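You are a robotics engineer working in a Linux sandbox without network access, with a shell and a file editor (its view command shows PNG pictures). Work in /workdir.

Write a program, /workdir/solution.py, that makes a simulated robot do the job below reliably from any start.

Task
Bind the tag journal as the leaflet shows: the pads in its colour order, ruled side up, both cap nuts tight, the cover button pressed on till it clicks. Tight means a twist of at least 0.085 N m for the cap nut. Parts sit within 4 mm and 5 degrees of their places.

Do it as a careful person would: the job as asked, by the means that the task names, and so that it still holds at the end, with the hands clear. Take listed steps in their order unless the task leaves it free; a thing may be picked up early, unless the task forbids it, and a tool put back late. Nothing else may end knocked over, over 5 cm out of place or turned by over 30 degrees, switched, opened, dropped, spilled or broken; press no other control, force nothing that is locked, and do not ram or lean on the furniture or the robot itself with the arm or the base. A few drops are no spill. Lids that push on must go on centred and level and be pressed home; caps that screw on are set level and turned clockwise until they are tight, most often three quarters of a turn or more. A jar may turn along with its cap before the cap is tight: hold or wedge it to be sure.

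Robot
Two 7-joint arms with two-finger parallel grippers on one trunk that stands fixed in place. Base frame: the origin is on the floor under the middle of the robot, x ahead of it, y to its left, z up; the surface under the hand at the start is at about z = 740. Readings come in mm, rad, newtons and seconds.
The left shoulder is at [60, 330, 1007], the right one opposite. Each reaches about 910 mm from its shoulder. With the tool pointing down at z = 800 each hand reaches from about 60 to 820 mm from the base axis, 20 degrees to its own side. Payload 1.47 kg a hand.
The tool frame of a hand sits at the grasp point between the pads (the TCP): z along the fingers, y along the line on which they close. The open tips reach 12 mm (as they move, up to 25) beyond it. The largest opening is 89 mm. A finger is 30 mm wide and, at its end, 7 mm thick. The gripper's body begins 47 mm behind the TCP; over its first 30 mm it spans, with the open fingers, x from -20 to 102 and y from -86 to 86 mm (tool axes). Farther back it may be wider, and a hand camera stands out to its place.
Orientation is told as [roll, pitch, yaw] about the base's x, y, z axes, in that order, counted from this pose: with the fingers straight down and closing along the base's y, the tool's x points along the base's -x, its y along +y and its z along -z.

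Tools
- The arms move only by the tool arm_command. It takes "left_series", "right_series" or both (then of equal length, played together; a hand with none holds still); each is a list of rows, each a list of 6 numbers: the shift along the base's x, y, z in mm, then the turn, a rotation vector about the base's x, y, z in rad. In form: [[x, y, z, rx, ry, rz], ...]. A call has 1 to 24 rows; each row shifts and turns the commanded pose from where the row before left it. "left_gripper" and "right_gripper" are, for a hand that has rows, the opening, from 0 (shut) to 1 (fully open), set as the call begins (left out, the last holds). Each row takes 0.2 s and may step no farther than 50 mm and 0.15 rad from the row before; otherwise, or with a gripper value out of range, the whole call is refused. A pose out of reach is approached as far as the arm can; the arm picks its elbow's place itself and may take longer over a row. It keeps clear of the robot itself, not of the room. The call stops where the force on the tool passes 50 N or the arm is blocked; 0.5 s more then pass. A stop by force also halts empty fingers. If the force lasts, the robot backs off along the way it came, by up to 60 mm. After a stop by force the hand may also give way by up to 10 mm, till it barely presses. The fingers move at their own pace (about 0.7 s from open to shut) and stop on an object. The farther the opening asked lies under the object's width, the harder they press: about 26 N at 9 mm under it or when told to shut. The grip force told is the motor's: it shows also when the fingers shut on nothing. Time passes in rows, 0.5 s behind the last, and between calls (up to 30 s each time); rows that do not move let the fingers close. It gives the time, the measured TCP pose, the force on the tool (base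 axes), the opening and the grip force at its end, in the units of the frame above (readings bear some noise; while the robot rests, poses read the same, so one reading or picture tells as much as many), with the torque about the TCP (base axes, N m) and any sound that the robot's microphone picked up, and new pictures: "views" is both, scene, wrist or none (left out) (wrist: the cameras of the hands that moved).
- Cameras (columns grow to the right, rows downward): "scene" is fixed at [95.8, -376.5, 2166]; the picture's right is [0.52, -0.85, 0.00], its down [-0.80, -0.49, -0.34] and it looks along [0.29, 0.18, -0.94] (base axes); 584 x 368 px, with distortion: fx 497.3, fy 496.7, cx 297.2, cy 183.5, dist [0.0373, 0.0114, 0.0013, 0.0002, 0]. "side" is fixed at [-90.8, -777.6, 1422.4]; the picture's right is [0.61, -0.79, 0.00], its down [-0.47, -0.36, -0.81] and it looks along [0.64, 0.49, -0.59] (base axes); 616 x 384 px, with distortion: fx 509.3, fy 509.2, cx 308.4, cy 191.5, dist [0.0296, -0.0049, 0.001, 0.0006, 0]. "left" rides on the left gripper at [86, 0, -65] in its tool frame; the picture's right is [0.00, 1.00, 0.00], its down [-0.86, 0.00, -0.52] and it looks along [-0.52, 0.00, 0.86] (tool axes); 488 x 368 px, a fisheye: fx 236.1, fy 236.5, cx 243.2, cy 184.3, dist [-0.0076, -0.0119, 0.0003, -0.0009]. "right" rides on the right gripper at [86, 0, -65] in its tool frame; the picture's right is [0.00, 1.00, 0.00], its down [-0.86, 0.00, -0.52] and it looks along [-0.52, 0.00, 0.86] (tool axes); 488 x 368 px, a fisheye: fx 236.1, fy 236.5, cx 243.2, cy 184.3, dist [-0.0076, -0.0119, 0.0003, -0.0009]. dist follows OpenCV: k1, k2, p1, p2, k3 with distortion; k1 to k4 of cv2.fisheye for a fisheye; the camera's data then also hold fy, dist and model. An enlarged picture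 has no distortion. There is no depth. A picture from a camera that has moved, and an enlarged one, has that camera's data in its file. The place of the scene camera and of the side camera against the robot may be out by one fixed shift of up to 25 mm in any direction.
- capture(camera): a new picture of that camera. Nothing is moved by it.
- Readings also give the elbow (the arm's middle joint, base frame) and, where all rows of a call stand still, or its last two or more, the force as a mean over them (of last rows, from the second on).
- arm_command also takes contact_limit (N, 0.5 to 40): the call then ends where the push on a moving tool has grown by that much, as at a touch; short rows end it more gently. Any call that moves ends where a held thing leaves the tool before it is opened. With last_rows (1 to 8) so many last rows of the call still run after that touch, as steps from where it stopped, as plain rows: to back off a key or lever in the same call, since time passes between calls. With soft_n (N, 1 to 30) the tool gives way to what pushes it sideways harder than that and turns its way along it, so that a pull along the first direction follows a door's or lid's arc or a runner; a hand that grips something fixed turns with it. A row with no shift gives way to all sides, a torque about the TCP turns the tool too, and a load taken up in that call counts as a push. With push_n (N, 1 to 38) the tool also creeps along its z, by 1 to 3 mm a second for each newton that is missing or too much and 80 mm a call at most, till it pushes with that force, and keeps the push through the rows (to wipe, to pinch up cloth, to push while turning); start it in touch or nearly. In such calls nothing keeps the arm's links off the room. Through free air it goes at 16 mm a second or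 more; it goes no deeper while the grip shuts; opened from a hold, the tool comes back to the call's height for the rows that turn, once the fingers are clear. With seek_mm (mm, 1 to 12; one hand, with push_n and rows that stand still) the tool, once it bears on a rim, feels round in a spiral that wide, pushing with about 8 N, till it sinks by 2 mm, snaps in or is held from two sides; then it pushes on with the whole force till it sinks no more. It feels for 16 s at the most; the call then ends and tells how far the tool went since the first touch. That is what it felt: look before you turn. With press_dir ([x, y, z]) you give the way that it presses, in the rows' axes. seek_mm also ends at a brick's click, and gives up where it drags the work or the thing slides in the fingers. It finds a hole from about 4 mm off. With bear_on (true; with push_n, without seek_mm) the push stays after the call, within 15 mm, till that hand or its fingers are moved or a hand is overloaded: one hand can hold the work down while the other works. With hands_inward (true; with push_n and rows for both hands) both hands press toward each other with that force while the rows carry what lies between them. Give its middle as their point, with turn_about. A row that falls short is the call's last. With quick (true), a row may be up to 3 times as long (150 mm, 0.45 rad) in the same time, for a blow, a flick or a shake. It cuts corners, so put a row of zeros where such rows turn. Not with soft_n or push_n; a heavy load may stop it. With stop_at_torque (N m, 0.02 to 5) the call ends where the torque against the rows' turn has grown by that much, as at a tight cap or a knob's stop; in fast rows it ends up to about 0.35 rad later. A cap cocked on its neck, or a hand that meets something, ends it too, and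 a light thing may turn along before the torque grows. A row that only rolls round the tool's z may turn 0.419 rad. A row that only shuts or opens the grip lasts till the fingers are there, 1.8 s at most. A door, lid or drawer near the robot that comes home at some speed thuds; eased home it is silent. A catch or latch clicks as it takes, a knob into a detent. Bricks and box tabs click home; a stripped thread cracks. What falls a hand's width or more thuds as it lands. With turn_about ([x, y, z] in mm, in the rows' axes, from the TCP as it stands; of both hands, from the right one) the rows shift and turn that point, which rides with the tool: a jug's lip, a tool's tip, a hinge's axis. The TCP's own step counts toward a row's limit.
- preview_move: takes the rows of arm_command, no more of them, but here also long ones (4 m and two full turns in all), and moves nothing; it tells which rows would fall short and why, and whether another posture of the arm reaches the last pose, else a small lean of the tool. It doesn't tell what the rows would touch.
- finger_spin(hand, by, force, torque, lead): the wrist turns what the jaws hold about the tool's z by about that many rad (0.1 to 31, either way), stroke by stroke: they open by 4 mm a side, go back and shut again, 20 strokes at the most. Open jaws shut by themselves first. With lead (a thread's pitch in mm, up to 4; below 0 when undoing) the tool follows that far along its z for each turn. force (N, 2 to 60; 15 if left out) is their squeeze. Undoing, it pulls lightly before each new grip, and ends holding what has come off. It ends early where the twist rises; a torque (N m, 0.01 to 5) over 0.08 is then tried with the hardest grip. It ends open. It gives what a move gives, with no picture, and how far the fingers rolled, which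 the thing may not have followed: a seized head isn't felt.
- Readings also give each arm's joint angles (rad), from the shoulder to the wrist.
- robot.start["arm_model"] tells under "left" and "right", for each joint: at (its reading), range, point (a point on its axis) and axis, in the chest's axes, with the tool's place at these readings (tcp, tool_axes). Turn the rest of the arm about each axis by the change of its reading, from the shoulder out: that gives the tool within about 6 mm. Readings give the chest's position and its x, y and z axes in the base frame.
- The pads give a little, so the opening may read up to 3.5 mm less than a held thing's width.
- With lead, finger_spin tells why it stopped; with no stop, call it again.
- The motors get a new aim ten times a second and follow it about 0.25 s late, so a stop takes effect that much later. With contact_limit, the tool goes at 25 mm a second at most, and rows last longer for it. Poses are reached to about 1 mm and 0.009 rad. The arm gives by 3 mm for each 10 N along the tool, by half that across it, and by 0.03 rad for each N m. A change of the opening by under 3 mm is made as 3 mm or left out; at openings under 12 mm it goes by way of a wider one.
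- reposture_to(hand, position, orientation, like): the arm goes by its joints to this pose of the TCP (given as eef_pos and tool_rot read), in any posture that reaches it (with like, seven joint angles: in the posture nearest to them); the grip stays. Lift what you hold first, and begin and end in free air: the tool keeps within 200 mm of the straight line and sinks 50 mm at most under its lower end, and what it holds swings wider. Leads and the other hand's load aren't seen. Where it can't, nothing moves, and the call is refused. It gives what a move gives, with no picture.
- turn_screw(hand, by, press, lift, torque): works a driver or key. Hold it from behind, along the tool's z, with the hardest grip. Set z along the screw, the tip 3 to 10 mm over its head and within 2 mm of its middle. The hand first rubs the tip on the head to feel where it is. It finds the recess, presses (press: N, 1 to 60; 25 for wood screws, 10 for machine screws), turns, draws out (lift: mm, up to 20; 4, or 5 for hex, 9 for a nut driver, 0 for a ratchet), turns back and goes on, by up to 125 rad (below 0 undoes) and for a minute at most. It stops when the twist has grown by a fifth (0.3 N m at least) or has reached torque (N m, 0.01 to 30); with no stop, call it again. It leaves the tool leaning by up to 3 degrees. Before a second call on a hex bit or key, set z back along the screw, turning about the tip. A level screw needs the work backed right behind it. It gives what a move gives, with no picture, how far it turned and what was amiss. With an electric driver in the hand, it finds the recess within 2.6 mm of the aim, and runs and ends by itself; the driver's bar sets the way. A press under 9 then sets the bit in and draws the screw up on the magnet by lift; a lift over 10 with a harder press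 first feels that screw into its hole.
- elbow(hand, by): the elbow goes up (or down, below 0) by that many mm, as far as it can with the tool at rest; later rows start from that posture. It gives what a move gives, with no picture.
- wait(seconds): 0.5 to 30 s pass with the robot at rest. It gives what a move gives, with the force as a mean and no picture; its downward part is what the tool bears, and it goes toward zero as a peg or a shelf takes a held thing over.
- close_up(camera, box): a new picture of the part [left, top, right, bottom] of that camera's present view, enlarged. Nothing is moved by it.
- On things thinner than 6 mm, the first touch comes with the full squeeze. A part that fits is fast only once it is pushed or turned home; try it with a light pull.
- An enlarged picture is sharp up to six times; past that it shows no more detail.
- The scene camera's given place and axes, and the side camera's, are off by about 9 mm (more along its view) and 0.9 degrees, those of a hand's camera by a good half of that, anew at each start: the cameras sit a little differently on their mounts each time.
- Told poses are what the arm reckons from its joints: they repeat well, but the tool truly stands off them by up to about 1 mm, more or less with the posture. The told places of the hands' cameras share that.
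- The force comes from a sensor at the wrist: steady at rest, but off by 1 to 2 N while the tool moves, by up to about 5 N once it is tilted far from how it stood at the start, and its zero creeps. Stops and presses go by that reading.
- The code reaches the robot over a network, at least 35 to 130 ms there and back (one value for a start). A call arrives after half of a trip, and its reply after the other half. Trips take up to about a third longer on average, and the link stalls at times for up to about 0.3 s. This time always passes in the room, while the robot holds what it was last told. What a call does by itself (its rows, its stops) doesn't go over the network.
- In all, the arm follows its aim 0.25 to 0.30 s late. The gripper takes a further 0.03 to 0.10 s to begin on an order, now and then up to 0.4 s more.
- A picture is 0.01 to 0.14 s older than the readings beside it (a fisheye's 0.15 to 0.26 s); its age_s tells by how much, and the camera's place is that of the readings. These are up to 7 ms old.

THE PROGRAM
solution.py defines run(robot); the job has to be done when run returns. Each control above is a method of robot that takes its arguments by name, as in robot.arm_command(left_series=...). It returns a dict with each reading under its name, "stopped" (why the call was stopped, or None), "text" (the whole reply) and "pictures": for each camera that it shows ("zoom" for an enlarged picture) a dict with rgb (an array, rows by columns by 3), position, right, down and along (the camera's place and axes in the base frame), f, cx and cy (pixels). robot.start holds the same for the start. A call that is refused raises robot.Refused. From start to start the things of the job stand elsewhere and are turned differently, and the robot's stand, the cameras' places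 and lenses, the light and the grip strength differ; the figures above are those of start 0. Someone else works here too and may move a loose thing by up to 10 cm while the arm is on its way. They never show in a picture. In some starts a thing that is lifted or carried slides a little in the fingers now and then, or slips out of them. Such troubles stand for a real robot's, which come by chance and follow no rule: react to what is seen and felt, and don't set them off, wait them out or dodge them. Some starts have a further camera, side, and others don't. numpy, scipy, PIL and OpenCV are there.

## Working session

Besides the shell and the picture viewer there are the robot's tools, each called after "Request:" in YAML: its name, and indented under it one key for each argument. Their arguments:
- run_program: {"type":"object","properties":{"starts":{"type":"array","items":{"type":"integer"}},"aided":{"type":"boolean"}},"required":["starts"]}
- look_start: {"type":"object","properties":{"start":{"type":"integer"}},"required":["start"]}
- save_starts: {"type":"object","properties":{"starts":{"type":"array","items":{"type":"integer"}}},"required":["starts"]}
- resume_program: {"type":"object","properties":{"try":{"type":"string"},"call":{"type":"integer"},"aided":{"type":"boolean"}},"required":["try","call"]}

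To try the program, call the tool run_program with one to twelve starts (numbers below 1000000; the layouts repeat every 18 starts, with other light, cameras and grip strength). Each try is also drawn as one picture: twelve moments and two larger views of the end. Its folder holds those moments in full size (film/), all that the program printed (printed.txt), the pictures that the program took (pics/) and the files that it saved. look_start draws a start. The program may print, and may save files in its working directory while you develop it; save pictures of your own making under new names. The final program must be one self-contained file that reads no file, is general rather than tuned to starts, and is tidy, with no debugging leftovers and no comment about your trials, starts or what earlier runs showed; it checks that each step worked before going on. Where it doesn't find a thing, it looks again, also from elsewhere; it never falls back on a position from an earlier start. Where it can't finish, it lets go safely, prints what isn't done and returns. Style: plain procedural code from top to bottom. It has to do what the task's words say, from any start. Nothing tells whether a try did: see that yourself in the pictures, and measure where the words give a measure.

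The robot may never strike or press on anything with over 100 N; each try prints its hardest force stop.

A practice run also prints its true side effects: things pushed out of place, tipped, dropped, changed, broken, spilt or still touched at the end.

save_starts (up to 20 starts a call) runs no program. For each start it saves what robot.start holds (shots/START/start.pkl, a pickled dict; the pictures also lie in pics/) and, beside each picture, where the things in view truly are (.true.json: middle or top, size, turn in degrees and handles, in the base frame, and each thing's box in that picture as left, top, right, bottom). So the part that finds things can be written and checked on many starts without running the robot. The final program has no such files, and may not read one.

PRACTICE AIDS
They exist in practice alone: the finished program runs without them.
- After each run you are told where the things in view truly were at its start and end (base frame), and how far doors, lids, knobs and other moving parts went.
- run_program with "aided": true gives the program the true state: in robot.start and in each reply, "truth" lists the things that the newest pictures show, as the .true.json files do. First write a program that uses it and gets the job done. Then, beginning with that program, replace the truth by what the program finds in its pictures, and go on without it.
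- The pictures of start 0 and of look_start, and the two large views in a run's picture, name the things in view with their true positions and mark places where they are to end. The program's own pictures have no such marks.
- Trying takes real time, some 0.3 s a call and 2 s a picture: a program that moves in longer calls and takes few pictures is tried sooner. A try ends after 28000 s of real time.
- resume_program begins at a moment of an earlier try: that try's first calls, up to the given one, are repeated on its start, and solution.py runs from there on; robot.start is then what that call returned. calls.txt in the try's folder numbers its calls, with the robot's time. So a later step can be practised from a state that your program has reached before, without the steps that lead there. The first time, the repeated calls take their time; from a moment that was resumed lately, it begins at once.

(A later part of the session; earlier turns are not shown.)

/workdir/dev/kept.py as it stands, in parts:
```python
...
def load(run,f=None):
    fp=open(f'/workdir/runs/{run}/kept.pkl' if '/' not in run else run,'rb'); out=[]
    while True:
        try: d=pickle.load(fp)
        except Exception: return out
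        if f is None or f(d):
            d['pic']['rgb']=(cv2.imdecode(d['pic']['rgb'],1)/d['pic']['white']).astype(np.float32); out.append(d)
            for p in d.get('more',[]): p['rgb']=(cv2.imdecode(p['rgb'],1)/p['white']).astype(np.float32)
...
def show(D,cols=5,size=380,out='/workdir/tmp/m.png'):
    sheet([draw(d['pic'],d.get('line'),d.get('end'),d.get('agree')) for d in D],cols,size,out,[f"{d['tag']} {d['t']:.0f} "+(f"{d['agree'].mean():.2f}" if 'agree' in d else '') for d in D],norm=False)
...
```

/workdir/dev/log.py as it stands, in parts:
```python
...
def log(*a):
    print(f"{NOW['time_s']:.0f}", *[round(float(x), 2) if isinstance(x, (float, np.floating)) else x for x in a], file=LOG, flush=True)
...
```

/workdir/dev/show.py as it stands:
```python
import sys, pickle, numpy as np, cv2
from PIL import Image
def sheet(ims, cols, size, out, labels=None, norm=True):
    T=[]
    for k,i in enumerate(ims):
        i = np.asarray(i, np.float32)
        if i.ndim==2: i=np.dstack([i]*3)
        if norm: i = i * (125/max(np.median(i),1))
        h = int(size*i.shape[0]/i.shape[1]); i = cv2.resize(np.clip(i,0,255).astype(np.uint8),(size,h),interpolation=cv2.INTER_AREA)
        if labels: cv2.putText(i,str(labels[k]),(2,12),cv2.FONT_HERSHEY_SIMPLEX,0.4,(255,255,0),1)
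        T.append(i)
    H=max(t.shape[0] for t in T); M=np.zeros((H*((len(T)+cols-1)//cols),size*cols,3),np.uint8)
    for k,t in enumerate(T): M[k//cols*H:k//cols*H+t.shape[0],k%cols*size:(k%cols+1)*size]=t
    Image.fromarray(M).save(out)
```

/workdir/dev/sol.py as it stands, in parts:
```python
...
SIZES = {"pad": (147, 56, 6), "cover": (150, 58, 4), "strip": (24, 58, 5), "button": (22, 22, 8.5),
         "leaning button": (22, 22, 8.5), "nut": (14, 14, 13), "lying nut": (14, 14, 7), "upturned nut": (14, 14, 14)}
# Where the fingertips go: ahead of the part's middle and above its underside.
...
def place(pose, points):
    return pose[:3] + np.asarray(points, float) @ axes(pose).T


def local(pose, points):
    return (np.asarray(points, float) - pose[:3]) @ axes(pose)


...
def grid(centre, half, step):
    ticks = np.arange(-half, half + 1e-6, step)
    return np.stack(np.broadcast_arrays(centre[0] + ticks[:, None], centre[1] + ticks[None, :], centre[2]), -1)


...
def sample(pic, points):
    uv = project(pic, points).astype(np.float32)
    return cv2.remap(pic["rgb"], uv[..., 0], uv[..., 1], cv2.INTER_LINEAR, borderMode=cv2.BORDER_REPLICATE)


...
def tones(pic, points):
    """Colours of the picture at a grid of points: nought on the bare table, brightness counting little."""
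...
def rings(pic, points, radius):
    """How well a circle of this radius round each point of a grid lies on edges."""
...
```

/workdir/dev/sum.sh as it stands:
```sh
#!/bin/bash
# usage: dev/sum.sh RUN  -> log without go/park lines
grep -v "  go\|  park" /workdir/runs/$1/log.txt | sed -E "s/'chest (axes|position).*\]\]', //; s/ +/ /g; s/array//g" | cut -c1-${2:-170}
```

Request:
resume_program:
  try: "026_start28"
  call: 452
  aided: true

```text
start 28: the program ran to its end; ended at 1385 s after 90 calls; force stops 0; side effects: none; picture: runs/032_start28/film.png
truly, at the start (base frame, mm): paper pad middle [541.0, 174.0, 757.0], turned -87.0 degrees; paper pad middle [463.0, -358.0, 757.0], turned -95.0 degrees; paper pad middle [558.0, -1.0, 757.0], turned -85.0 degrees; paper pad middle [534.0, 262.0, 757.0], turned -87.0 degrees; paper pad middle [449.0, -534.0, 757.0], turned -95.0 degrees; paper pad middle [472.0, -271.0, 757.0], turned -93.0 degrees; paper pad middle [548.0, 87.0, 757.0], turned -87.0 degrees; cover board middle [455.0, -446.0, 758.0], turned -95.0 degrees; binding strip middle [669.0, 184.0, 756.0], turned -95.0 degrees; cap nut middle [794.0, 95.0, 747.0], turned -79.0 degrees; cap nut middle [681.0, -290.0, 747.0], turned -100.0 degrees; cover button middle [802.0, -484.0, 746.0], turned -20.0 degrees; back board middle [565.0, -150.0, 783.0], turned -90.0 degrees; paper rest middle [543.0, 130.0, 747.0], turned -86.0 degrees; fittings board middle [666.0, 149.0, 747.0], turned -95.0 degrees; paper rest middle [456.0, -402.0, 747.0], turned -95.0 degrees
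truly, at the end (base frame, mm): paper pad middle [565.0, -148.0, 759.0], turned -90.0 degrees; paper pad middle [566.0, -149.0, 765.0], turned -90.0 degrees; paper pad middle [566.0, -148.0, 771.0], turned -91.0 degrees; paper pad middle [566.0, -148.0, 777.0], turned -90.0 degrees; paper pad middle [566.0, -148.0, 783.0], turned -90.0 degrees; paper pad middle [566.0, -148.0, 789.0], turned -91.0 degrees; paper pad middle [566.0, -148.0, 795.0], turned -91.0 degrees; cover board middle [565.0, -148.0, 802.0], turned -91.0 degrees; binding strip middle [627.0, -149.0, 804.0], turned -91.0 degrees; cap nut middle [627.0, -131.0, 814.0], turned -127.0 degrees; cap nut middle [627.0, -167.0, 814.0], turned -118.0 degrees; cover button middle [802.0, -484.0, 746.0], turned -20.0 degrees; back board middle [565.0, -149.0, 783.0], turned -90.0 degrees; leaflet middle [872.0, -192.0, 873.0], turned -85.0 degrees; paper rest middle [456.0, -402.0, 747.0], turned -95.0 degrees; fittings board middle [697.0, -450.0, 743.0], turned -90.0 degrees
rist rose to the torque asked for']
2 0.07 [-91.0, -127.0, -108.0] ['fingers rolled: 0.017', 'strokes: 2', 'stopped: the twist at the wrist rose to the torque asked for']
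2 0.08 [-91.0, -127.0, -109.0] ['fingers rolled: 0.017', 'strokes: 2', 'stopped: the twist at the wrist rose to the torque asked for']
2 0.09 [-91.0, -127.0, -110.0] ['fingers rolled: 0.017', 'strokes: 2', 'stopped: the twist at the wrist rose to the torque asked for']
2 0.1 [-91.0, -127.0, -113.0] ['fingers rolled: 0.017', 'strokes: 2', 'stopped: the twist at the wrist rose to the torque asked for']
2 0.11 [-91.0, -127.0, -117.0] ['fingers rolled: 0.017', 'strokes: 2', 'stopped: the twist at the wrist rose to the torque asked for']
2 0.12 [-91.0, -127.0, -119.0] ['fingers rolled: 0.175', 'strokes: 2', 'stopped: the twist at the wrist rose to the torque asked for']
2 0.13 [-91.0, -127.0, -120.0] ['fingers rolled: 0.175', 'strokes: 2', 'stopped: the twist at the wrist rose to the torque asked for']
2 0.14 [-91.0, -127.0, -121.0] ['fingers rolled: 0.297', 'strokes: 2', 'stopped: the twist at the wrist rose to the torque asked for']
2 0.2 [-91.0, -128.0, -123.0] ['chest axes: [[1.0, 0.0, 0.0], [0.0, 1.0, 0.0], [0.0, 0.0, 1.0]]', 'fingers rolled: 2.007', 'strokes: 2']
2 0.2 [-91.0, -128.0, -124.0] ['chest axes: [[1.0, 0.0, 0.0], [0.0, 1.0, 0.0], [0.0, 0.0, 1.0]]', 'fingers rolled: 2.007', 'strokes: 2']
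-0.5 0.05 [-91.0, -127.0, -124.0] ['fingers rolled: -0.017', 'strokes: 2', 'stopped: the twist at the wrist rose to the torque asked for']
-0.5 0.06 [-91.0, -127.0, -124.0] ['fingers rolled: -0.017', 'strokes: 2', 'stopped: the twist at the wrist rose to the torque asked for']
-0.5 0.07 [-91.0, -127.0, -124.0] ['fingers rolled: -0.017', 'strokes: 2', 'stopped: the twist at the wrist rose to the torque asked for']
-0.5 0.08 [-91.0, -127.0, -124.0] ['fingers rolled: -0.175', 'strokes: 2', 'stopped: the twist at the wrist rose to the torque asked for']
-0.5 0.09 [-91.0, -127.0, -124.0] ['fingers rolled: -0.017', 'strokes: 2', 'stopped: the twist at the wrist rose to the torque asked for']
-0.5 0.1 [-91.0, -127.0, -124.0] ['fingers rolled: -0.017', 'strokes: 2', 'stopped: the twist at the wrist rose to the torque asked for']
-0.5 0.11 [-91.0, -127.0, -122.0] ['fingers rolled: -0.017', 'strokes: 2', 'stopped: the twist at the wrist rose to the torque asked for']
-0.5 0.12 [-91.0, -127.0, -118.0] ['fingers rolled: -0.279', 'strokes: 2', 'stopped: the twist at the wrist rose to the torque asked for']
```

```bash
cd /workdir && cat runs/032_start28/printed.txt | sed -E "s/'chest [a-z]+: [^']*', //g; s/ +/ /g; s/\.0\b//g" | cut -c1-170
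```

```text
[-91, -128, -116]
-0.5 0.05 [-91, -127, -116] ['fingers rolled: 0', 'strokes: 2', 'stopped: the twist at the wrist rose to the torque asked for']
-0.5 0.06 [-91, -127, -115] ['fingers rolled: 0', 'strokes: 2', 'stopped: the twist at the wrist rose to the torque asked for']
-0.5 0.07 [-91, -127, -111] ['fingers rolled: 0', 'strokes: 2', 'stopped: the twist at the wrist rose to the torque asked for']
-0.5 0.08 [-91, -127, -101] ['fingers rolled: -0.017', 'strokes: 2', 'stopped: the twist at the wrist rose to the torque asked for']
 [-91, -127, -75]
-0.5 0.09 [-91, -127, -18] ['fingers rolled: -0.506', 'strokes: 1']
2 0.02 [-91, -127, -80] ['fingers rolled: 1.012', 'strokes: 4', 'stopped: the twist at the wrist rose to the torque asked for']
2 0.03 [-91, -127, -81] ['fingers rolled: 0.017', 'strokes: 2', 'stopped: the twist at the wrist rose to the torque asked for']
2 0.04 [-91, -127, -85] ['fingers rolled: 0.017', 'strokes: 2', 'stopped: the twist at the wrist rose to the torque asked for']
2 0.05 [-91, -127, -88] ['fingers rolled: 0.017', 'strokes: 2', 'stopped: the twist at the wrist rose to the torque asked for']
2 0.06 [-91, -127, -93] ['fingers rolled: 0.017', 'strokes: 2', 'stopped: the twist at the wrist rose to the torque asked for']
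2 0.07 [-91, -127, -108] ['fingers rolled: 0.017', 'strokes: 2', 'stopped: the twist at the wrist rose to the torque asked for']
2 0.08 [-91, -127, -109] ['fingers rolled: 0.017', 'strokes: 2', 'stopped: the twist at the wrist rose to the torque asked for']
2 0.09 [-91, -127, -110] ['fingers rolled: 0.017', 'strokes: 2', 'stopped: the twist at the wrist rose to the torque asked for']
2 0.1 [-91, -127, -113] ['fingers rolled: 0.017', 'strokes: 2', 'stopped: the twist at the wrist rose to the torque asked for']
2 0.11 [-91, -127, -117] ['fingers rolled: 0.017', 'strokes: 2', 'stopped: the twist at the wrist rose to the torque asked for']
2 0.12 [-91, -127, -119] ['fingers rolled: 0.175', 'strokes: 2', 'stopped: the twist at the wrist rose to the torque asked for']
2 0.13 [-91, -127, -120] ['fingers rolled: 0.175', 'strokes: 2', 'stopped: the twist at the wrist rose to the torque asked for']
2 0.14 [-91, -127, -121] ['fingers rolled: 0.297', 'strokes: 2', 'stopped: the twist at the wrist rose to the torque asked for']
2 0.2 [-91, -128, -123] ['fingers rolled: 2.007', 'strokes: 2']
2 0.2 [-91, -128, -124] ['fingers rolled: 2.007', 'strokes: 2']
-0.5 0.05 [-91, -127, -124] ['fingers rolled: -0.017', 'strokes: 2', 'stopped: the twist at the wrist rose to the torque asked for']
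-0.5 0.06 [-91, -127, -124] ['fingers rolled: -0.017', 'strokes: 2', 'stopped: the twist at the wrist rose to the torque asked for']
-0.5 0.07 [-91, -127, -124] ['fingers rolled: -0.017', 'strokes: 2', 'stopped: the twist at the wrist rose to the torque asked for']
-0.5 0.08 [-91, -127, -124] ['fingers rolled: -0.175', 'strokes: 2', 'stopped: the twist at the wrist rose to the torque asked for']
-0.5 0.09 [-91, -127, -124] ['fingers rolled: -0.017', 'strokes: 2', 'stopped: the twist at the wrist rose to the torque asked for']
-0.5 0.1 [-91, -127, -124] ['fingers rolled: -0.017', 'strokes: 2', 'stopped: the twist at the wrist rose to the torque asked for']
-0.5 0.11 [-91, -127, -122] ['fingers rolled: -0.017', 'strokes: 2', 'stopped: the twist at the wrist rose to the torque asked for']
-0.5 0.12 [-91, -127, -118] ['fingers rolled: -0.279', 'strokes: 2', 'stopped: the twist at the wrist rose to the torque asked for']
```

```bash
cd /workdir
python3 - <<'E'
import sys; sys.path.insert(0,'dev')
from kept import *
D=load('029_start28',lambda d:d['tag']=='stance' and d['t']>1250)[:5]+load('029_start31',lambda d:d['tag']=='stance' and d['t']>860)[:3]+load('029_start28',lambda d:d['tag']=='fit' and 1248<d['t']<1250)+load('029_start31',lambda d:d['tag']=='wide' and 915<d['t']<921)
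show(D,5,380)
E
```

```text
(no output)
```

View /workdir/tmp/m.png

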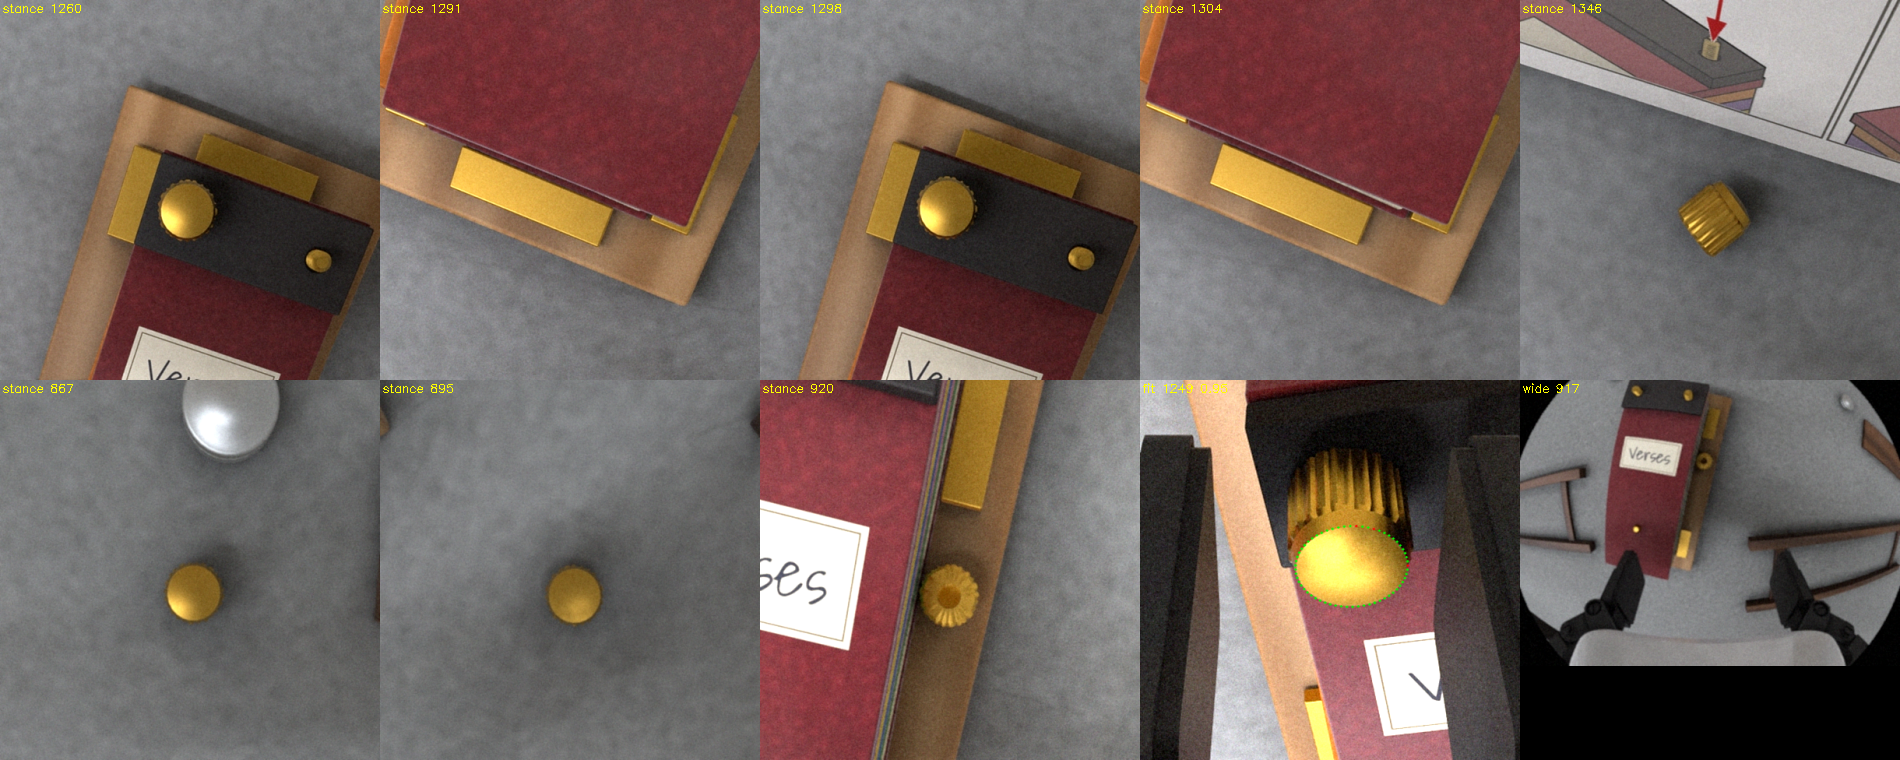

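```bash
cd /workdir && cat > tmp/t7.py <<'E'
import sys; sys.path.insert(0,'dev')
from kept import *
import glob,os,pickle
D=[]
for r in sorted(glob.glob('runs/0[12]*/kept.pkl')):
    run=r.split('/')[1]
    if run<'019': continue
    for d in load(run,lambda d:d['tag']=='stance'):
        d['run']=run; D.append(d)
pickle.dump(D,open('tmp/stance.pkl','wb'))
print(len(D))
for d in D:
    pic=d['pic']
    if d['rough'] is None:
        c=pic['position']+pic['axes'][:,2]*165; rough=c
    else: rough=d['rough'][:3]
    points = grid(rough, 20, 0.2)
    level = cv2.GaussianBlur(np.log(sample(pic, points) + 2), (0, 0), 1)
    brass = cv2.morphologyEx((level[..., 1] - level[..., 2] > 0.5).astype(np.uint8), cv2.MORPH_CLOSE, np.ones((5, 5)))
    brass = cv2.drawContours(brass, cv2.findContours(brass, cv2.RETR_EXTERNAL, cv2.CHAIN_APPROX_SIMPLE)[0], -1, 1, -1)
    depth = cv2.distanceTransform(np.pad(brass,1), cv2.DIST_L2, 5)[1:-1,1:-1] / 5
    c = points[depth > depth.max() - 0.5].mean(0)
    light, distance = level[..., 1], np.linalg.norm(points - c, axis=-1)
    gx, gy = np.gradient(light, 0.2)
    stripes = ((gx + 1j * gy) ** 2)[distance < 4.5].mean()
    en=(gx**2+gy**2)[distance<4.5].mean()
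    hollow = light[(distance > 3.5) & (distance < 5.5)].mean() - light[distance < 2].mean()
    hole=rings(pic,points,2.8)[distance<1.5].max()
    print(d['run'][:3]+d['run'][9:],int(d['t']),d['kind'],f"r{depth.max():.1f} off{np.linalg.norm(c-rough):.1f} s{abs(stripes):.3f} e{en:.3f} h{hollow:.2f} ring{hole:.2f}",end=' | ' if len(D)>60 else '\n')
E
python3 tmp/t7.py | tr '|' '\n' | sed 's/^ //' | sort -k3,4 -s | awk '{print}' | cut -c1-80 | paste - - | column -t -s$'\t' | head -80
```

```text
bash: column: command not found
```

```bash
cd /workdir && python3 tmp/t7.py > tmp/o.txt; cat tmp/o.txt | tr '|' '\n' | sed 's/^ //; s/lying nut/lying/; s/t//' | sort -k3,4 -s | awk 'NR%1==0' | cut -c1-80 | paste - - | head -70
```

```text
105	01914 1046 None r0.0 off0.0 s0.002 e0.002 h0.03 ring0.11 
02928 1290 None r0.0 off0.0 s0.003 e0.003 h-0.01 ring0.05 	02928 1303 None r0.0 off0.0 s0.004 e0.004 h-0.01 ring0.02 
02934 1619 None r0.0 off0.0 s0.002 e0.002 h-0.00 ring0.02 	02934 1659 None r0.0 off0.0 s0.002 e0.002 h-0.01 ring0.05 
02934 1667 None r0.0 off0.0 s0.002 e0.002 h0.01 ring0.04 	02928 1260 None r0.6 off27.4 s0.063 e0.065 h-0.31 ring0.04 
02928 1298 None r0.6 off25.8 s0.169 e0.170 h-0.38 ring0.07 	02934 1629 None r0.6 off8.9 s0.107 e0.116 h-0.13 ring0.18 
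02934 1646 None r1.2 off25.7 s0.061 e0.144 h-0.35 ring0.15 	0255 553 lying r6.8 off0.4 s0.268 e0.335 h-0.09 ring0.21 
02928 1345 lying r6.8 off0.4 s0.064 e0.087 h0.00 ring0.14 	02928 1358 lying r6.8 off0.4 s0.067 e0.091 h0.00 ring0.13 
02928 1372 lying r6.8 off0.3 s0.068 e0.088 h0.00 ring0.12 	02928 1385 lying r6.8 off0.4 s0.072 e0.095 h-0.01 ring0.15 
02928 1398 lying r6.8 off0.4 s0.070 e0.095 h-0.00 ring0.14 	02928 1411 lying r6.8 off0.5 s0.063 e0.084 h-0.00 ring0.12 
02928 1423 lying r6.8 off0.3 s0.074 e0.100 h-0.01 ring0.13 	02928 1436 lying r6.8 off0.5 s0.073 e0.091 h-0.01 ring0.12 
02928 1449 lying r6.8 off0.3 s0.071 e0.094 h-0.01 ring0.10 	02934 1363 lying r6.8 off0.5 s0.410 e0.495 h-0.21 ring0.23 
02934 1736 lying r6.9 off0.3 s0.290 e0.331 h-0.17 ring0.18 	01912 601 lying r7.0 off0.5 s0.269 e0.307 h-0.04 ring0.17 
0206 803 lying r7.0 off0.4 s0.155 e0.175 h-0.02 ring0.16 	01912 648 nu r6.4 off0.1 s0.011 e0.021 h-0.21 ring0.32 
0255 585 nu r6.4 off0.0 s0.013 e0.021 h-0.24 ring0.33 	0255 806 nu r6.4 off0.1 s0.010 e0.019 h-0.15 ring0.17 
0206 544 nu r6.5 off0.2 s0.013 e0.022 h-0.17 ring0.25 	0206 841 nu r6.5 off0.1 s0.011 e0.022 h-0.17 ring0.22 
02626 671 nu r6.5 off0.1 s0.011 e0.019 h-0.11 ring0.15 	02928 1038 nu r6.5 off0.2 s0.013 e0.026 h-0.11 ring0.07 
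01912 854 nu r6.6 off0.1 s0.005 e0.009 h0.10 ring0.06 	01914 852 nu r6.6 off0.0 s0.007 e0.011 h-0.05 ring0.07 
0193 1505 nu r6.6 off0.2 s0.006 e0.011 h0.10 ring0.08 	0193 1695 nu r6.6 off0.1 s0.010 e0.013 h0.10 ring0.04 
0197 835 nu r6.6 off0.1 s0.017 e0.021 h0.01 ring-0.02 	0197 1056 nu r6.6 off0.0 s0.012 e0.018 h0.07 ring0.05 
0200 733 nu r6.6 off0.0 s0.002 e0.004 h0.10 ring0.12 	0200 762 nu r6.6 off0.0 s0.009 e0.014 h0.09 ring0.06 
0200 960 nu r6.6 off0.2 s0.015 e0.019 h0.03 ring0.01 	0201 486 nu r6.6 off0.2 s0.004 e0.007 h0.10 ring0.07 
0201 676 nu r6.6 off0.1 s0.003 e0.012 h0.04 ring0.05 	0204 455 nu r6.6 off0.1 s0.011 e0.014 h0.09 ring0.05 
0204 480 nu r6.6 off0.1 s0.010 e0.013 h0.09 ring0.03 	0204 669 nu r6.6 off0.0 s0.004 e0.006 h0.10 ring0.16 
0205 494 nu r6.6 off0.1 s0.011 e0.015 h0.09 ring0.04 	0206 747 nu r6.6 off0.1 s0.015 e0.020 h0.03 ring-0.01 
0206 775 nu r6.6 off0.2 s0.008 e0.016 h0.06 ring0.04 	0255 525 nu r6.6 off0.2 s0.003 e0.006 h0.06 ring0.06 
0255 777 nu r6.6 off0.2 s0.004 e0.005 h0.11 ring0.19 	02621 535 nu r6.6 off0.2 s0.008 e0.011 h0.10 ring0.05 
02621 724 nu r6.6 off0.1 s0.001 e0.003 h0.08 ring0.10 	02626 637 nu r6.6 off0.1 s0.001 e0.004 h0.09 ring0.11 
02626 872 nu r6.6 off0.1 s0.008 e0.013 h0.08 ring0.04 	02627 548 nu r6.6 off0.1 s0.009 e0.012 h0.10 ring0.06 
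02627 580 nu r6.6 off0.2 s0.011 e0.017 h0.03 ring-0.01 	02627 773 nu r6.6 off0.2 s0.015 e0.018 h0.03 ring-0.04 
02628 615 nu r6.6 off0.3 s0.015 e0.025 h-0.13 ring0.16 	02629 530 nu r6.6 off0.0 s0.004 e0.008 h0.11 ring0.09 
02629 729 nu r6.6 off0.1 s0.000 e0.006 h0.09 ring0.08 	02634 488 nu r6.6 off0.1 s0.004 e0.007 h0.09 ring0.09 
02634 682 nu r6.6 off0.2 s0.008 e0.012 h0.10 ring0.07 	02635 489 nu r6.6 off0.0 s0.007 e0.012 h0.08 ring0.05 
02635 698 nu r6.6 off0.2 s0.014 e0.020 h0.03 ring-0.01 	02643 409 nu r6.6 off0.1 s0.002 e0.004 h0.10 ring0.15 
02643 604 nu r6.6 off0.2 s0.016 e0.020 h0.02 ring-0.04 	02651 635 nu r6.6 off0.0 s0.011 e0.019 h0.03 ring-0.03 
02831 633 nu r6.6 off0.2 s0.008 e0.013 h0.11 ring0.06 	02831 661 nu r6.6 off0.2 s0.002 e0.008 h-0.04 ring0.04 
02928 1013 nu r6.6 off0.1 s0.014 e0.024 h-0.13 ring0.12 	02928 1065 nu r6.6 off0.1 s0.008 e0.016 h0.08 ring0.03 
02931 867 nu r6.6 off0.1 s0.008 e0.013 h0.10 ring0.06 	02931 894 nu r6.6 off0.1 s0.002 e0.007 h-0.05 ring0.06 
02934 1337 nu r6.6 off0.1 s0.008 e0.012 h0.10 ring0.05 	02934 1394 nu r6.6 off0.1 s0.006 e0.018 h-0.20 ring0.40 
02934 1591 nu r6.6 off0.2 s0.004 e0.006 h0.08 ring0.07 	02934 1775 nu r6.6 off0.1 s0.010 e0.016 h-0.08 ring0.14 
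01914 1055 nu r6.7 off0.2 s0.004 e0.008 h0.04 ring0.05 	0197 1014 nu r6.7 off0.2 s0.012 e0.017 h0.07 ring0.03 
0205 522 nu r6.7 off0.1 s0.003 e0.006 h0.06 ring0.07 	0205 538 nu r6.7 off0.1 s0.004 e0.007 h0.08 ring0.07 
0205 553 nu r6.7 off0.1 s0.003 e0.006 h0.06 ring0.05 	0205 569 nu r6.7 off0.2 s0.004 e0.006 h0.08 ring0.07 
0205 585 nu r6.7 off0.0 s0.003 e0.006 h0.07 ring0.07 	0205 601 nu r6.7 off0.1 s0.004 e0.006 h0.08 ring0.06 
0205 616 nu r6.7 off0.1 s0.003 e0.006 h0.06 ring0.05 	0206 509 nu r6.7 off0.1 s0.001 e0.006 h0.08 ring0.04 
02628 576 nu r6.7 off0.1 s0.002 e0.009 h0.10 ring0.06 	02628 822 nu r6.7 off0.2 s0.009 e0.017 h0.08 ring0.05 
02651 606 nu r6.7 off0.1 s0.003 e0.009 h0.13 ring0.15 	02928 972 nu r6.7 off0.1 s0.003 e0.008 h0.11 ring0.08 
0205 632 nu r6.8 off0.1 s0.003 e0.006 h0.06 ring0.07 	02934 1711 nu r6.9 off0.1 s0.001 e0.110 h0.49 ring0.76 
02651 833 nu r7.0 off0.1 s0.002 e0.004 h0.11 ring0.07 	02931 919 nu r7.5 off0.1 s0.007 e0.057 h0.34 ring0.59 
02931 943 nu r7.5 off0.2 s0.008 e0.070 h0.38 ring0.57 	02931 989 nu r7.5 off0.2 s0.003 e0.056 h0.32 ring0.56 
02931 1013 nu r7.5 off0.2 s0.005 e0.063 h0.36 ring0.59 	02931 1038 nu r7.5 off0.1 s0.007 e0.064 h0.34 ring0.59 
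02931 1061 nu r7.5 off0.0 s0.007 e0.069 h0.33 ring0.58 	02931 1084 nu r7.5 off0.1 s0.003 e0.060 h0.34 ring0.58 
02931 966 nu r7.6 off0.2 s0.005 e0.060 h0.33 ring0.62 	02931 1106 nu r7.6 off0.1 s0.007 e0.065 h0.35 ring0.53 
02931 1131 nu r7.6 off0.3 s0.001 e0.058 h0.33 ring0.55 	02931 1155 nu r7.6 off0.2 s0.009 e0.065 h0.37 ring0.61 
```

```bash
cd /workdir && cat > tmp/t8.py <<'E'
import sys; sys.path.insert(0,'dev')
from kept import *
import glob,pickle
out=[]
for r in sorted(glob.glob('runs/02[0569]*/kept.pkl')):
    run=r.split('/')[1]
    try: todo=pickle.load(open(f'runs/{run}/state.pkl','rb'))['todo']
    except Exception: continue
    cols=np.array([c for _,k,c in todo if k=='pad'])
    if len(cols)!=7: continue
    last=None
    for d in load(run,lambda d:d['tag']=='wide' or d['tag']=='fit' and d['depth']==6 and 7<d['slack']<8.5 and d['agree'].mean()>0.8):
        if d['tag']=='wide': last=d; continue
        d['wide']=last['pic']; d['part']=last['part']; d['cols']=cols; d['run']=run
        for p in (d['pic'],d['wide']): p['rgb']=p['rgb'].astype(np.float16)
        out.append(d)
pickle.dump(out,open('tmp/pads.pkl','wb'))
print(len(out), out[0]['cols'], [round(min(np.linalg.norm(a-b) for b in out[0]['cols'] if b is not a and (a!=b).any()),2) for a in out[0]['cols']])
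for d in out:
    for p in (d['pic'],d['wide']): p['rgb']=p['rgb'].astype(np.float32)
show([dict(d,line=None) for d in out[:14:2]+out[100:103]],5,380)
E
python3 tmp/t8.py
```

```text
342 [[ 0.19  0.12 -0.07]
 [-0.18  0.16 -0.2 ]
 [ 0.3  -0.16 -0.05]
 [-0.42 -0.09  0.32]
 [ 0.44  0.23 -0.71]
 [ 0.   -0.31  0.2 ]
 [ 0.54 -0.01 -0.69]] [np.float32(0.3), np.float32(0.39), np.float32(0.3), np.float32(0.5), np.float32(0.26), np.float32(0.41), np.float32(0.26)]
```

View /workdir/tmp/m.png

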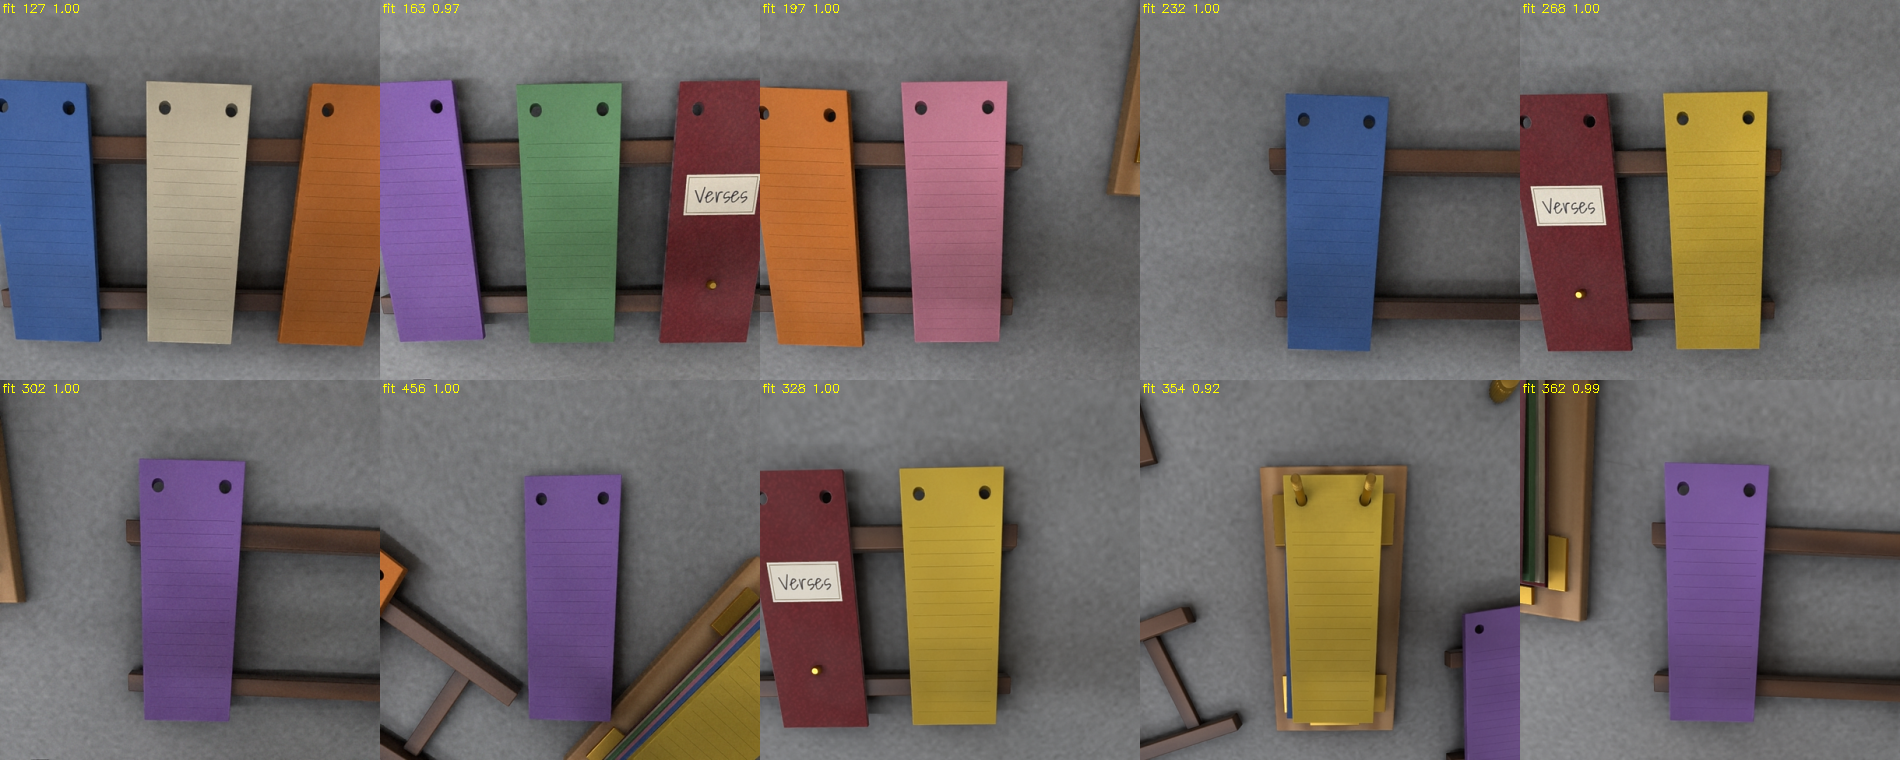

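```bash
cd /workdir && cat > tmp/t9.py <<'E'
import sys; sys.path.insert(0,'dev')
from kept import *
import pickle
out=pickle.load(open('tmp/pads.pkl','rb'))
R=[]
for d in out:
    for p in (d['pic'],d['wide']): p['rgb']=p['rgb'].astype(np.float32)
    pose=d['end']
    face=np.log(sample(d['pic'],place(pose,grid([0,0,0],20,0.25))).mean(-1)+2)
    fine=face-cv2.GaussianBlur(face,(0,0),4)
    a,b=fine.mean(1)[8:-8].std(),fine.mean(0)[8:-8].std()
    pts=grid(pose,200,4); t=tones(d['wide'],pts); x,y,_=np.moveaxis(local(pose,pts),-1,0)
    c=np.median(t[(abs(x)<50)&(abs(y)<20)],0)
    dist=np.linalg.norm(d['cols']-c,axis=1); k=int(d['part'][0][-1])-1
    R.append((a,b,a/b,dist[k],np.delete(dist,k).min(),np.delete(np.linalg.norm(d['cols']-d['cols'][k],axis=1),k).min()))
R=np.array(R); np.set_printoptions(precision=4)
print(np.percentile(R,[0,1,5,50,95,99,100],axis=0))
for i in np.argsort(R[:,2])[:6]: print(out[i]['run'],out[i]['t'],out[i]['part'][0],R[i])
for i in np.argsort(-R[:,3])[:6]: print(out[i]['run'],out[i]['t'],out[i]['part'][0],R[i])
E
python3 tmp/t9.py
```

```text
[[ 0.0097  0.0005  2.9204  0.0146  0.2337  0.2532]
 [ 0.0104  0.0006  3.1919  0.0199  0.2438  0.2534]
 [ 0.0113  0.0007  4.2141  0.0271  0.2564  0.2573]
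 [ 0.0194  0.0017 12.0695  0.0488  0.3262  0.3159]
 [ 0.0271  0.0035 28.5232  0.0804  0.5303  0.4997]
 [ 0.0299  0.0043 39.7465  0.1032  0.5442  0.5169]
 [ 0.0335  0.0043 43.7989  0.1169  0.5486  0.5194]]
029_start31 368.1 pad 4 [0.0101 0.0035 2.9204 0.0602 0.5261 0.4867]
029_start31 625.5 pad 7 [0.0113 0.0036 3.103  0.0509 0.2387 0.2687]
026_start31 355.6 pad 6 [0.0109 0.0035 3.124  0.0573 0.4381 0.3812]
029_start28 219.7 pad 2 [0.0135 0.0043 3.1247 0.0551 0.4321 0.3931]
029_start31 596.3 pad 6 [0.0097 0.003  3.2886 0.059  0.44   0.3818]
029_start31 254.5 pad 2 [0.0122 0.0037 3.3378 0.0352 0.4019 0.3682]
029_start28 127.2 pad 1 [0.0188 0.0022 8.6301 0.1169 0.2877 0.3139]
026_start28 133.1 pad 1 [0.0192 0.0026 7.4559 0.1159 0.288  0.3107]
026_start51 130.4 pad 1 [ 0.0241  0.0012 20.8573  0.1099  0.2901  0.3141]
026_start43 128.4 pad 1 [ 0.0268  0.0007 37.6728  0.1044  0.2881  0.3159]
026_start51 224.9 pad 4 [0.0221 0.0022 9.9399 0.1013 0.5431 0.493 ]
029_start31 604.8 pad 7 [0.0124 0.0023 5.3074 0.0962 0.2567 0.2687]
```

```bash
cd /workdir && dev/sum.sh 029_start28 130 | awk '/PART strip/{on=1} /PART first/{on=0} on' | grep -v "pin post\|facing" | head -50; dev/sum.sh 026_start51 130 | awk '/PART strip/{on=1} /PART first/{on=0} on' | grep -v "pin post\|facing" | head -24
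```

```text
707 PART strip
711 journal [ 627. -148.88 802. 0. 0. 0. ] 35.98
723 inspect strip [670.98 185.19 756. ] [([671.55, 184.05, 756. , -0.1 ])]
726 measure strip [670.23 183.81 760.11 -0.09 0.02 -0. ] [0.79 0.77 0.79 0.76 0.79 0.73 0.79 0.72 0.73]
726 grasp strip 2.01 left [665.91 184.23 777.23 -0.09 0.02 -0. ] False
734 pick strip left [665.91 184.23 777.23 -0.09 0.02 -0. ] 0.17 58.1
740 aside left [420. 40. 761.5 -0.7 -0. 0. ] 2.4
753 inspect strip [422.72 37.97 756. ] [([421.57, 36.82, 756. , -0.68])]
756 measure strip [422.09 38.36 743.71 -0.69 0.17 0. ] [0.77 0.74 0.75 0.82 0.8 0.77 0.81 0.81 0.75]
756 grasp strip 0.15 right [416.8 42.62 760.01 -0.69 0.17 0. ] True
765 pick strip right [416.8 42.62 760.01 -0.69 0.17 0. ] 0.79 58.1
769 DROP strip [48.39 27.95]
770 SETBACK strip forced drop
779 inspect strip [ 610.85 -119.07 810. ] [([625.13, -73.93, 756. , -0.42])]
781 inspect strip [625.13 -73.93 756. ] [([625.7 , -71.64, 756. , -0.42])]
784 measure strip [626.72 -68.79 746.07 -0.49 0.18 -0. ] [0.81 0.82 0.82 0.78 0.88]
784 grasp strip inf left [627.41 -69.15 763.71 -3.63 -0.18 0. ] False
795 draw [626.72 -68.79 770.65 1.23 -0. 0. ] [14.06 26.5 0. ] [642.6 -42. 769.3 1.23 -0. -0. ] None
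800 inspect strip [626.72 -68.79 756. ] [([641. , -44.22, 756. , -0.47])]
803 inspect strip [641. -44.22 756. ] []
816 inspect strip [670.98 185.19 756. ] []
823 inspect strip [ 449.52 -401.06 756. ] []
825 inspect strip [ 454.67 -313.63 756. ] []
865 inspect strip [639.93 -34.83 756. ] []
865 SETBACK strip it is not found
878 inspect strip [639.93 -34.83 756. ] []
918 inspect strip [638.85 -50.68 756. ] [([641.14, -44.96, 756. , -0.47])]
921 measure strip [642.1 -42.51 744.6 -0.49 0.1 -0. ] [0.99]
921 grasp strip 0.69 right [637.08 -39.81 761.31 -0.49 0.1 -0. ] True
929 pick strip right [637.08 -39.81 761.31 -0.49 0.1 -0. ] 0.19 58.1
932 in hand strip [ 3.36 0.14 -19.24 0. -0.08 0. ] [-0.17 0.38 -0.22 0. -0.09 0. ] [0.93]
934 line up [-0.2 -0.12 17.5 ] [-0. -0. 0.]
936 lower -0.8 True
942 inspect strip [ 627. -148.88 810. ] [([ 627.57, -148.31, 810. , 0. ])]
944 measure strip [ 627.66 -148.65 807.21 0.01 0.1 -0.02] [0.89]
944 seated strip [ 0.66 0.23 0.21 0. 0.1 -0.02]
380 PART strip
385 journal [ 627.82 -200.96 802. 0. 0. 0. ] 36.11
398 inspect strip [662.96 125.58 756. ] [([663.53, 127.86, 756. , -0.1 ])]
400 measure strip [662.79 127.2 760.1 -0.13 0. 0.01] [0.6 0.58 0.58 0.58]
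409 inspect strip [451.46 -16.41 756. ] []
414 inspect strip [ 440.6 -445.39 756. ] []
458 inspect strip [662.24 125.89 756. ] [([662.81, 128.17, 756. , -0.16])]
460 measure strip [663.09 127.27 760.56 -0.13 0.01 0.01] [0.53 0.54 0.51 0.57]
460 SETBACK strip it is not found
472 inspect strip [662.24 125.89 756. ] [([662.81, 128.17, 756. , -0.16])]
475 measure strip [663.04 127.34 760.27 -0.13 0. -0. ] [0.58 0.59 0.58 0.49]
515 inspect strip [662.25 126.29 756. ] [([662.82, 126.86, 756. , -0.16])]
518 measure strip [662.87 127.34 760.45 -0.13 -0.03 -0. ] [0.69 0.68 0.69 0.68]
518 grasp strip 2.02 left [659.43 127.82 777.76 -0.13 -0.03 -0. ] False
525 SETBACK strip stopped in row 4 (left hand): the held thing left the tool
534 inspect strip [662.87 127.34 756. ] [([663.44, 129.63, 756. , -0.16])]
536 measure strip [664.19 129.7 759.96 -0.14 -0.06 -0.01] [0.71 0.71 0.72 0.72]
536 grasp strip 3.62 left [667.01 129.62 780.49 -0.13 0.24 -0.02] False
543 pick strip left [667.01 129.62 780.49 -0.13 0.24 -0.02] -0.29 58.0
550 aside left [580. -20. 764.99 -1.9 0.3 0. ] 2.01
562 inspect strip [580.2 -18.25 756. ] [([582.48, -19.39, 756. , 1.2 ])]
565 measure strip [580.8 -18.56 742.18 1.23 -0.01 -0.01] [0.93]
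565 grasp strip 0.07 right [579.33 -22.05 759.42 1.23 -0.01 -0.01] True
572 pick strip right [579.33 -22.05 759.42 1.23 -0.01 -0.01] -0.12 58.0
```

```bash
cd /workdir && cat > tmp/t10.py <<'E'
import sys; sys.path.insert(0,'dev')
from kept import *
A=load('029_start28',lambda d:d['tag']=='wide' and (799<d['t']<804 or 917<d['t']<919))
for d in A:
    pts=grid([642,-42.5,745],140,1.7); t=tones(d['pic'],pts); x,y,_=np.moveaxis(local(np.r_[642,-42.5,745,-0.49,0,0],pts),-1,0)
    m=(abs(x)<10)&(abs(y)<26); print(d['t'],np.percentile(t[m],[10,50,90],axis=0).ravel())
B=load('026_start51',lambda d:d['tag']=='fit' and 399<d['t']<401)[:4]
C=load('029_start28',lambda d:d['tag']=='fit' and 755<d['t']<757)[:2]
B2=[dict(d,pic=d['more'][0],agree=d['agree'][len(d['line']):]) for d in B+C if d['more']]
show(A+B[:2]+B2[:1]+C+B2[-1:],5,380)
E
python3 tmp/t10.py
```

```text
799.6 [-0.25 -0.31 -0.32 -0.2  -0.25 -0.25 -0.16 -0.22 -0.2 ]
802.6 [-0.33 -0.44 -0.51 -0.26 -0.34 -0.39 -0.21 -0.29 -0.3 ]
918.1 [-0.32 -0.4  -0.48 -0.24 -0.33 -0.35 -0.2  -0.27 -0.29]Traceback (most recent call last):
  File "/workdir/tmp/t10.py", line 9, in <module>
    B2=[dict(d,pic=d['more'][0],agree=d['agree'][len(d['line']):]) for d in B+C if d['more']]
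                                                                                   ~^^^^^^^^
KeyError: 'more'
```

View /workdir/tmp/m.png

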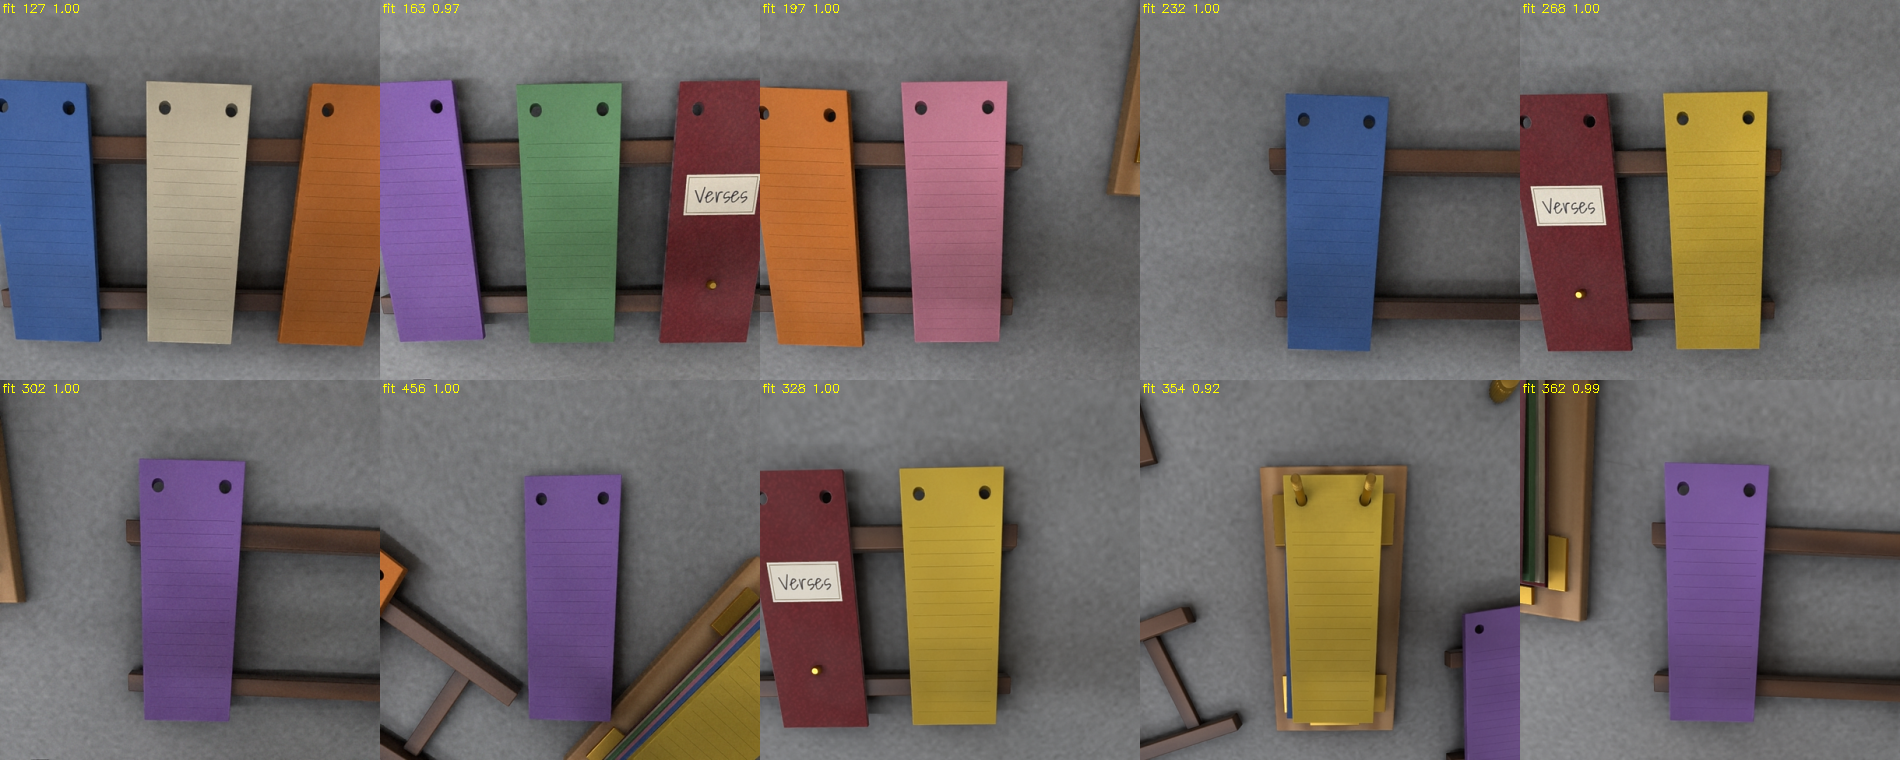

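```bash
cd /workdir && sed -i "s/if d\['more'\]\]/if d.get('more')]/" tmp/t10.py && python3 tmp/t10.py
```

```text
799.6 [-0.25 -0.31 -0.32 -0.2  -0.25 -0.25 -0.16 -0.22 -0.2 ]
802.6 [-0.33 -0.44 -0.51 -0.26 -0.34 -0.39 -0.21 -0.29 -0.3 ]
918.1 [-0.32 -0.4  -0.48 -0.24 -0.33 -0.35 -0.2  -0.27 -0.29]
```

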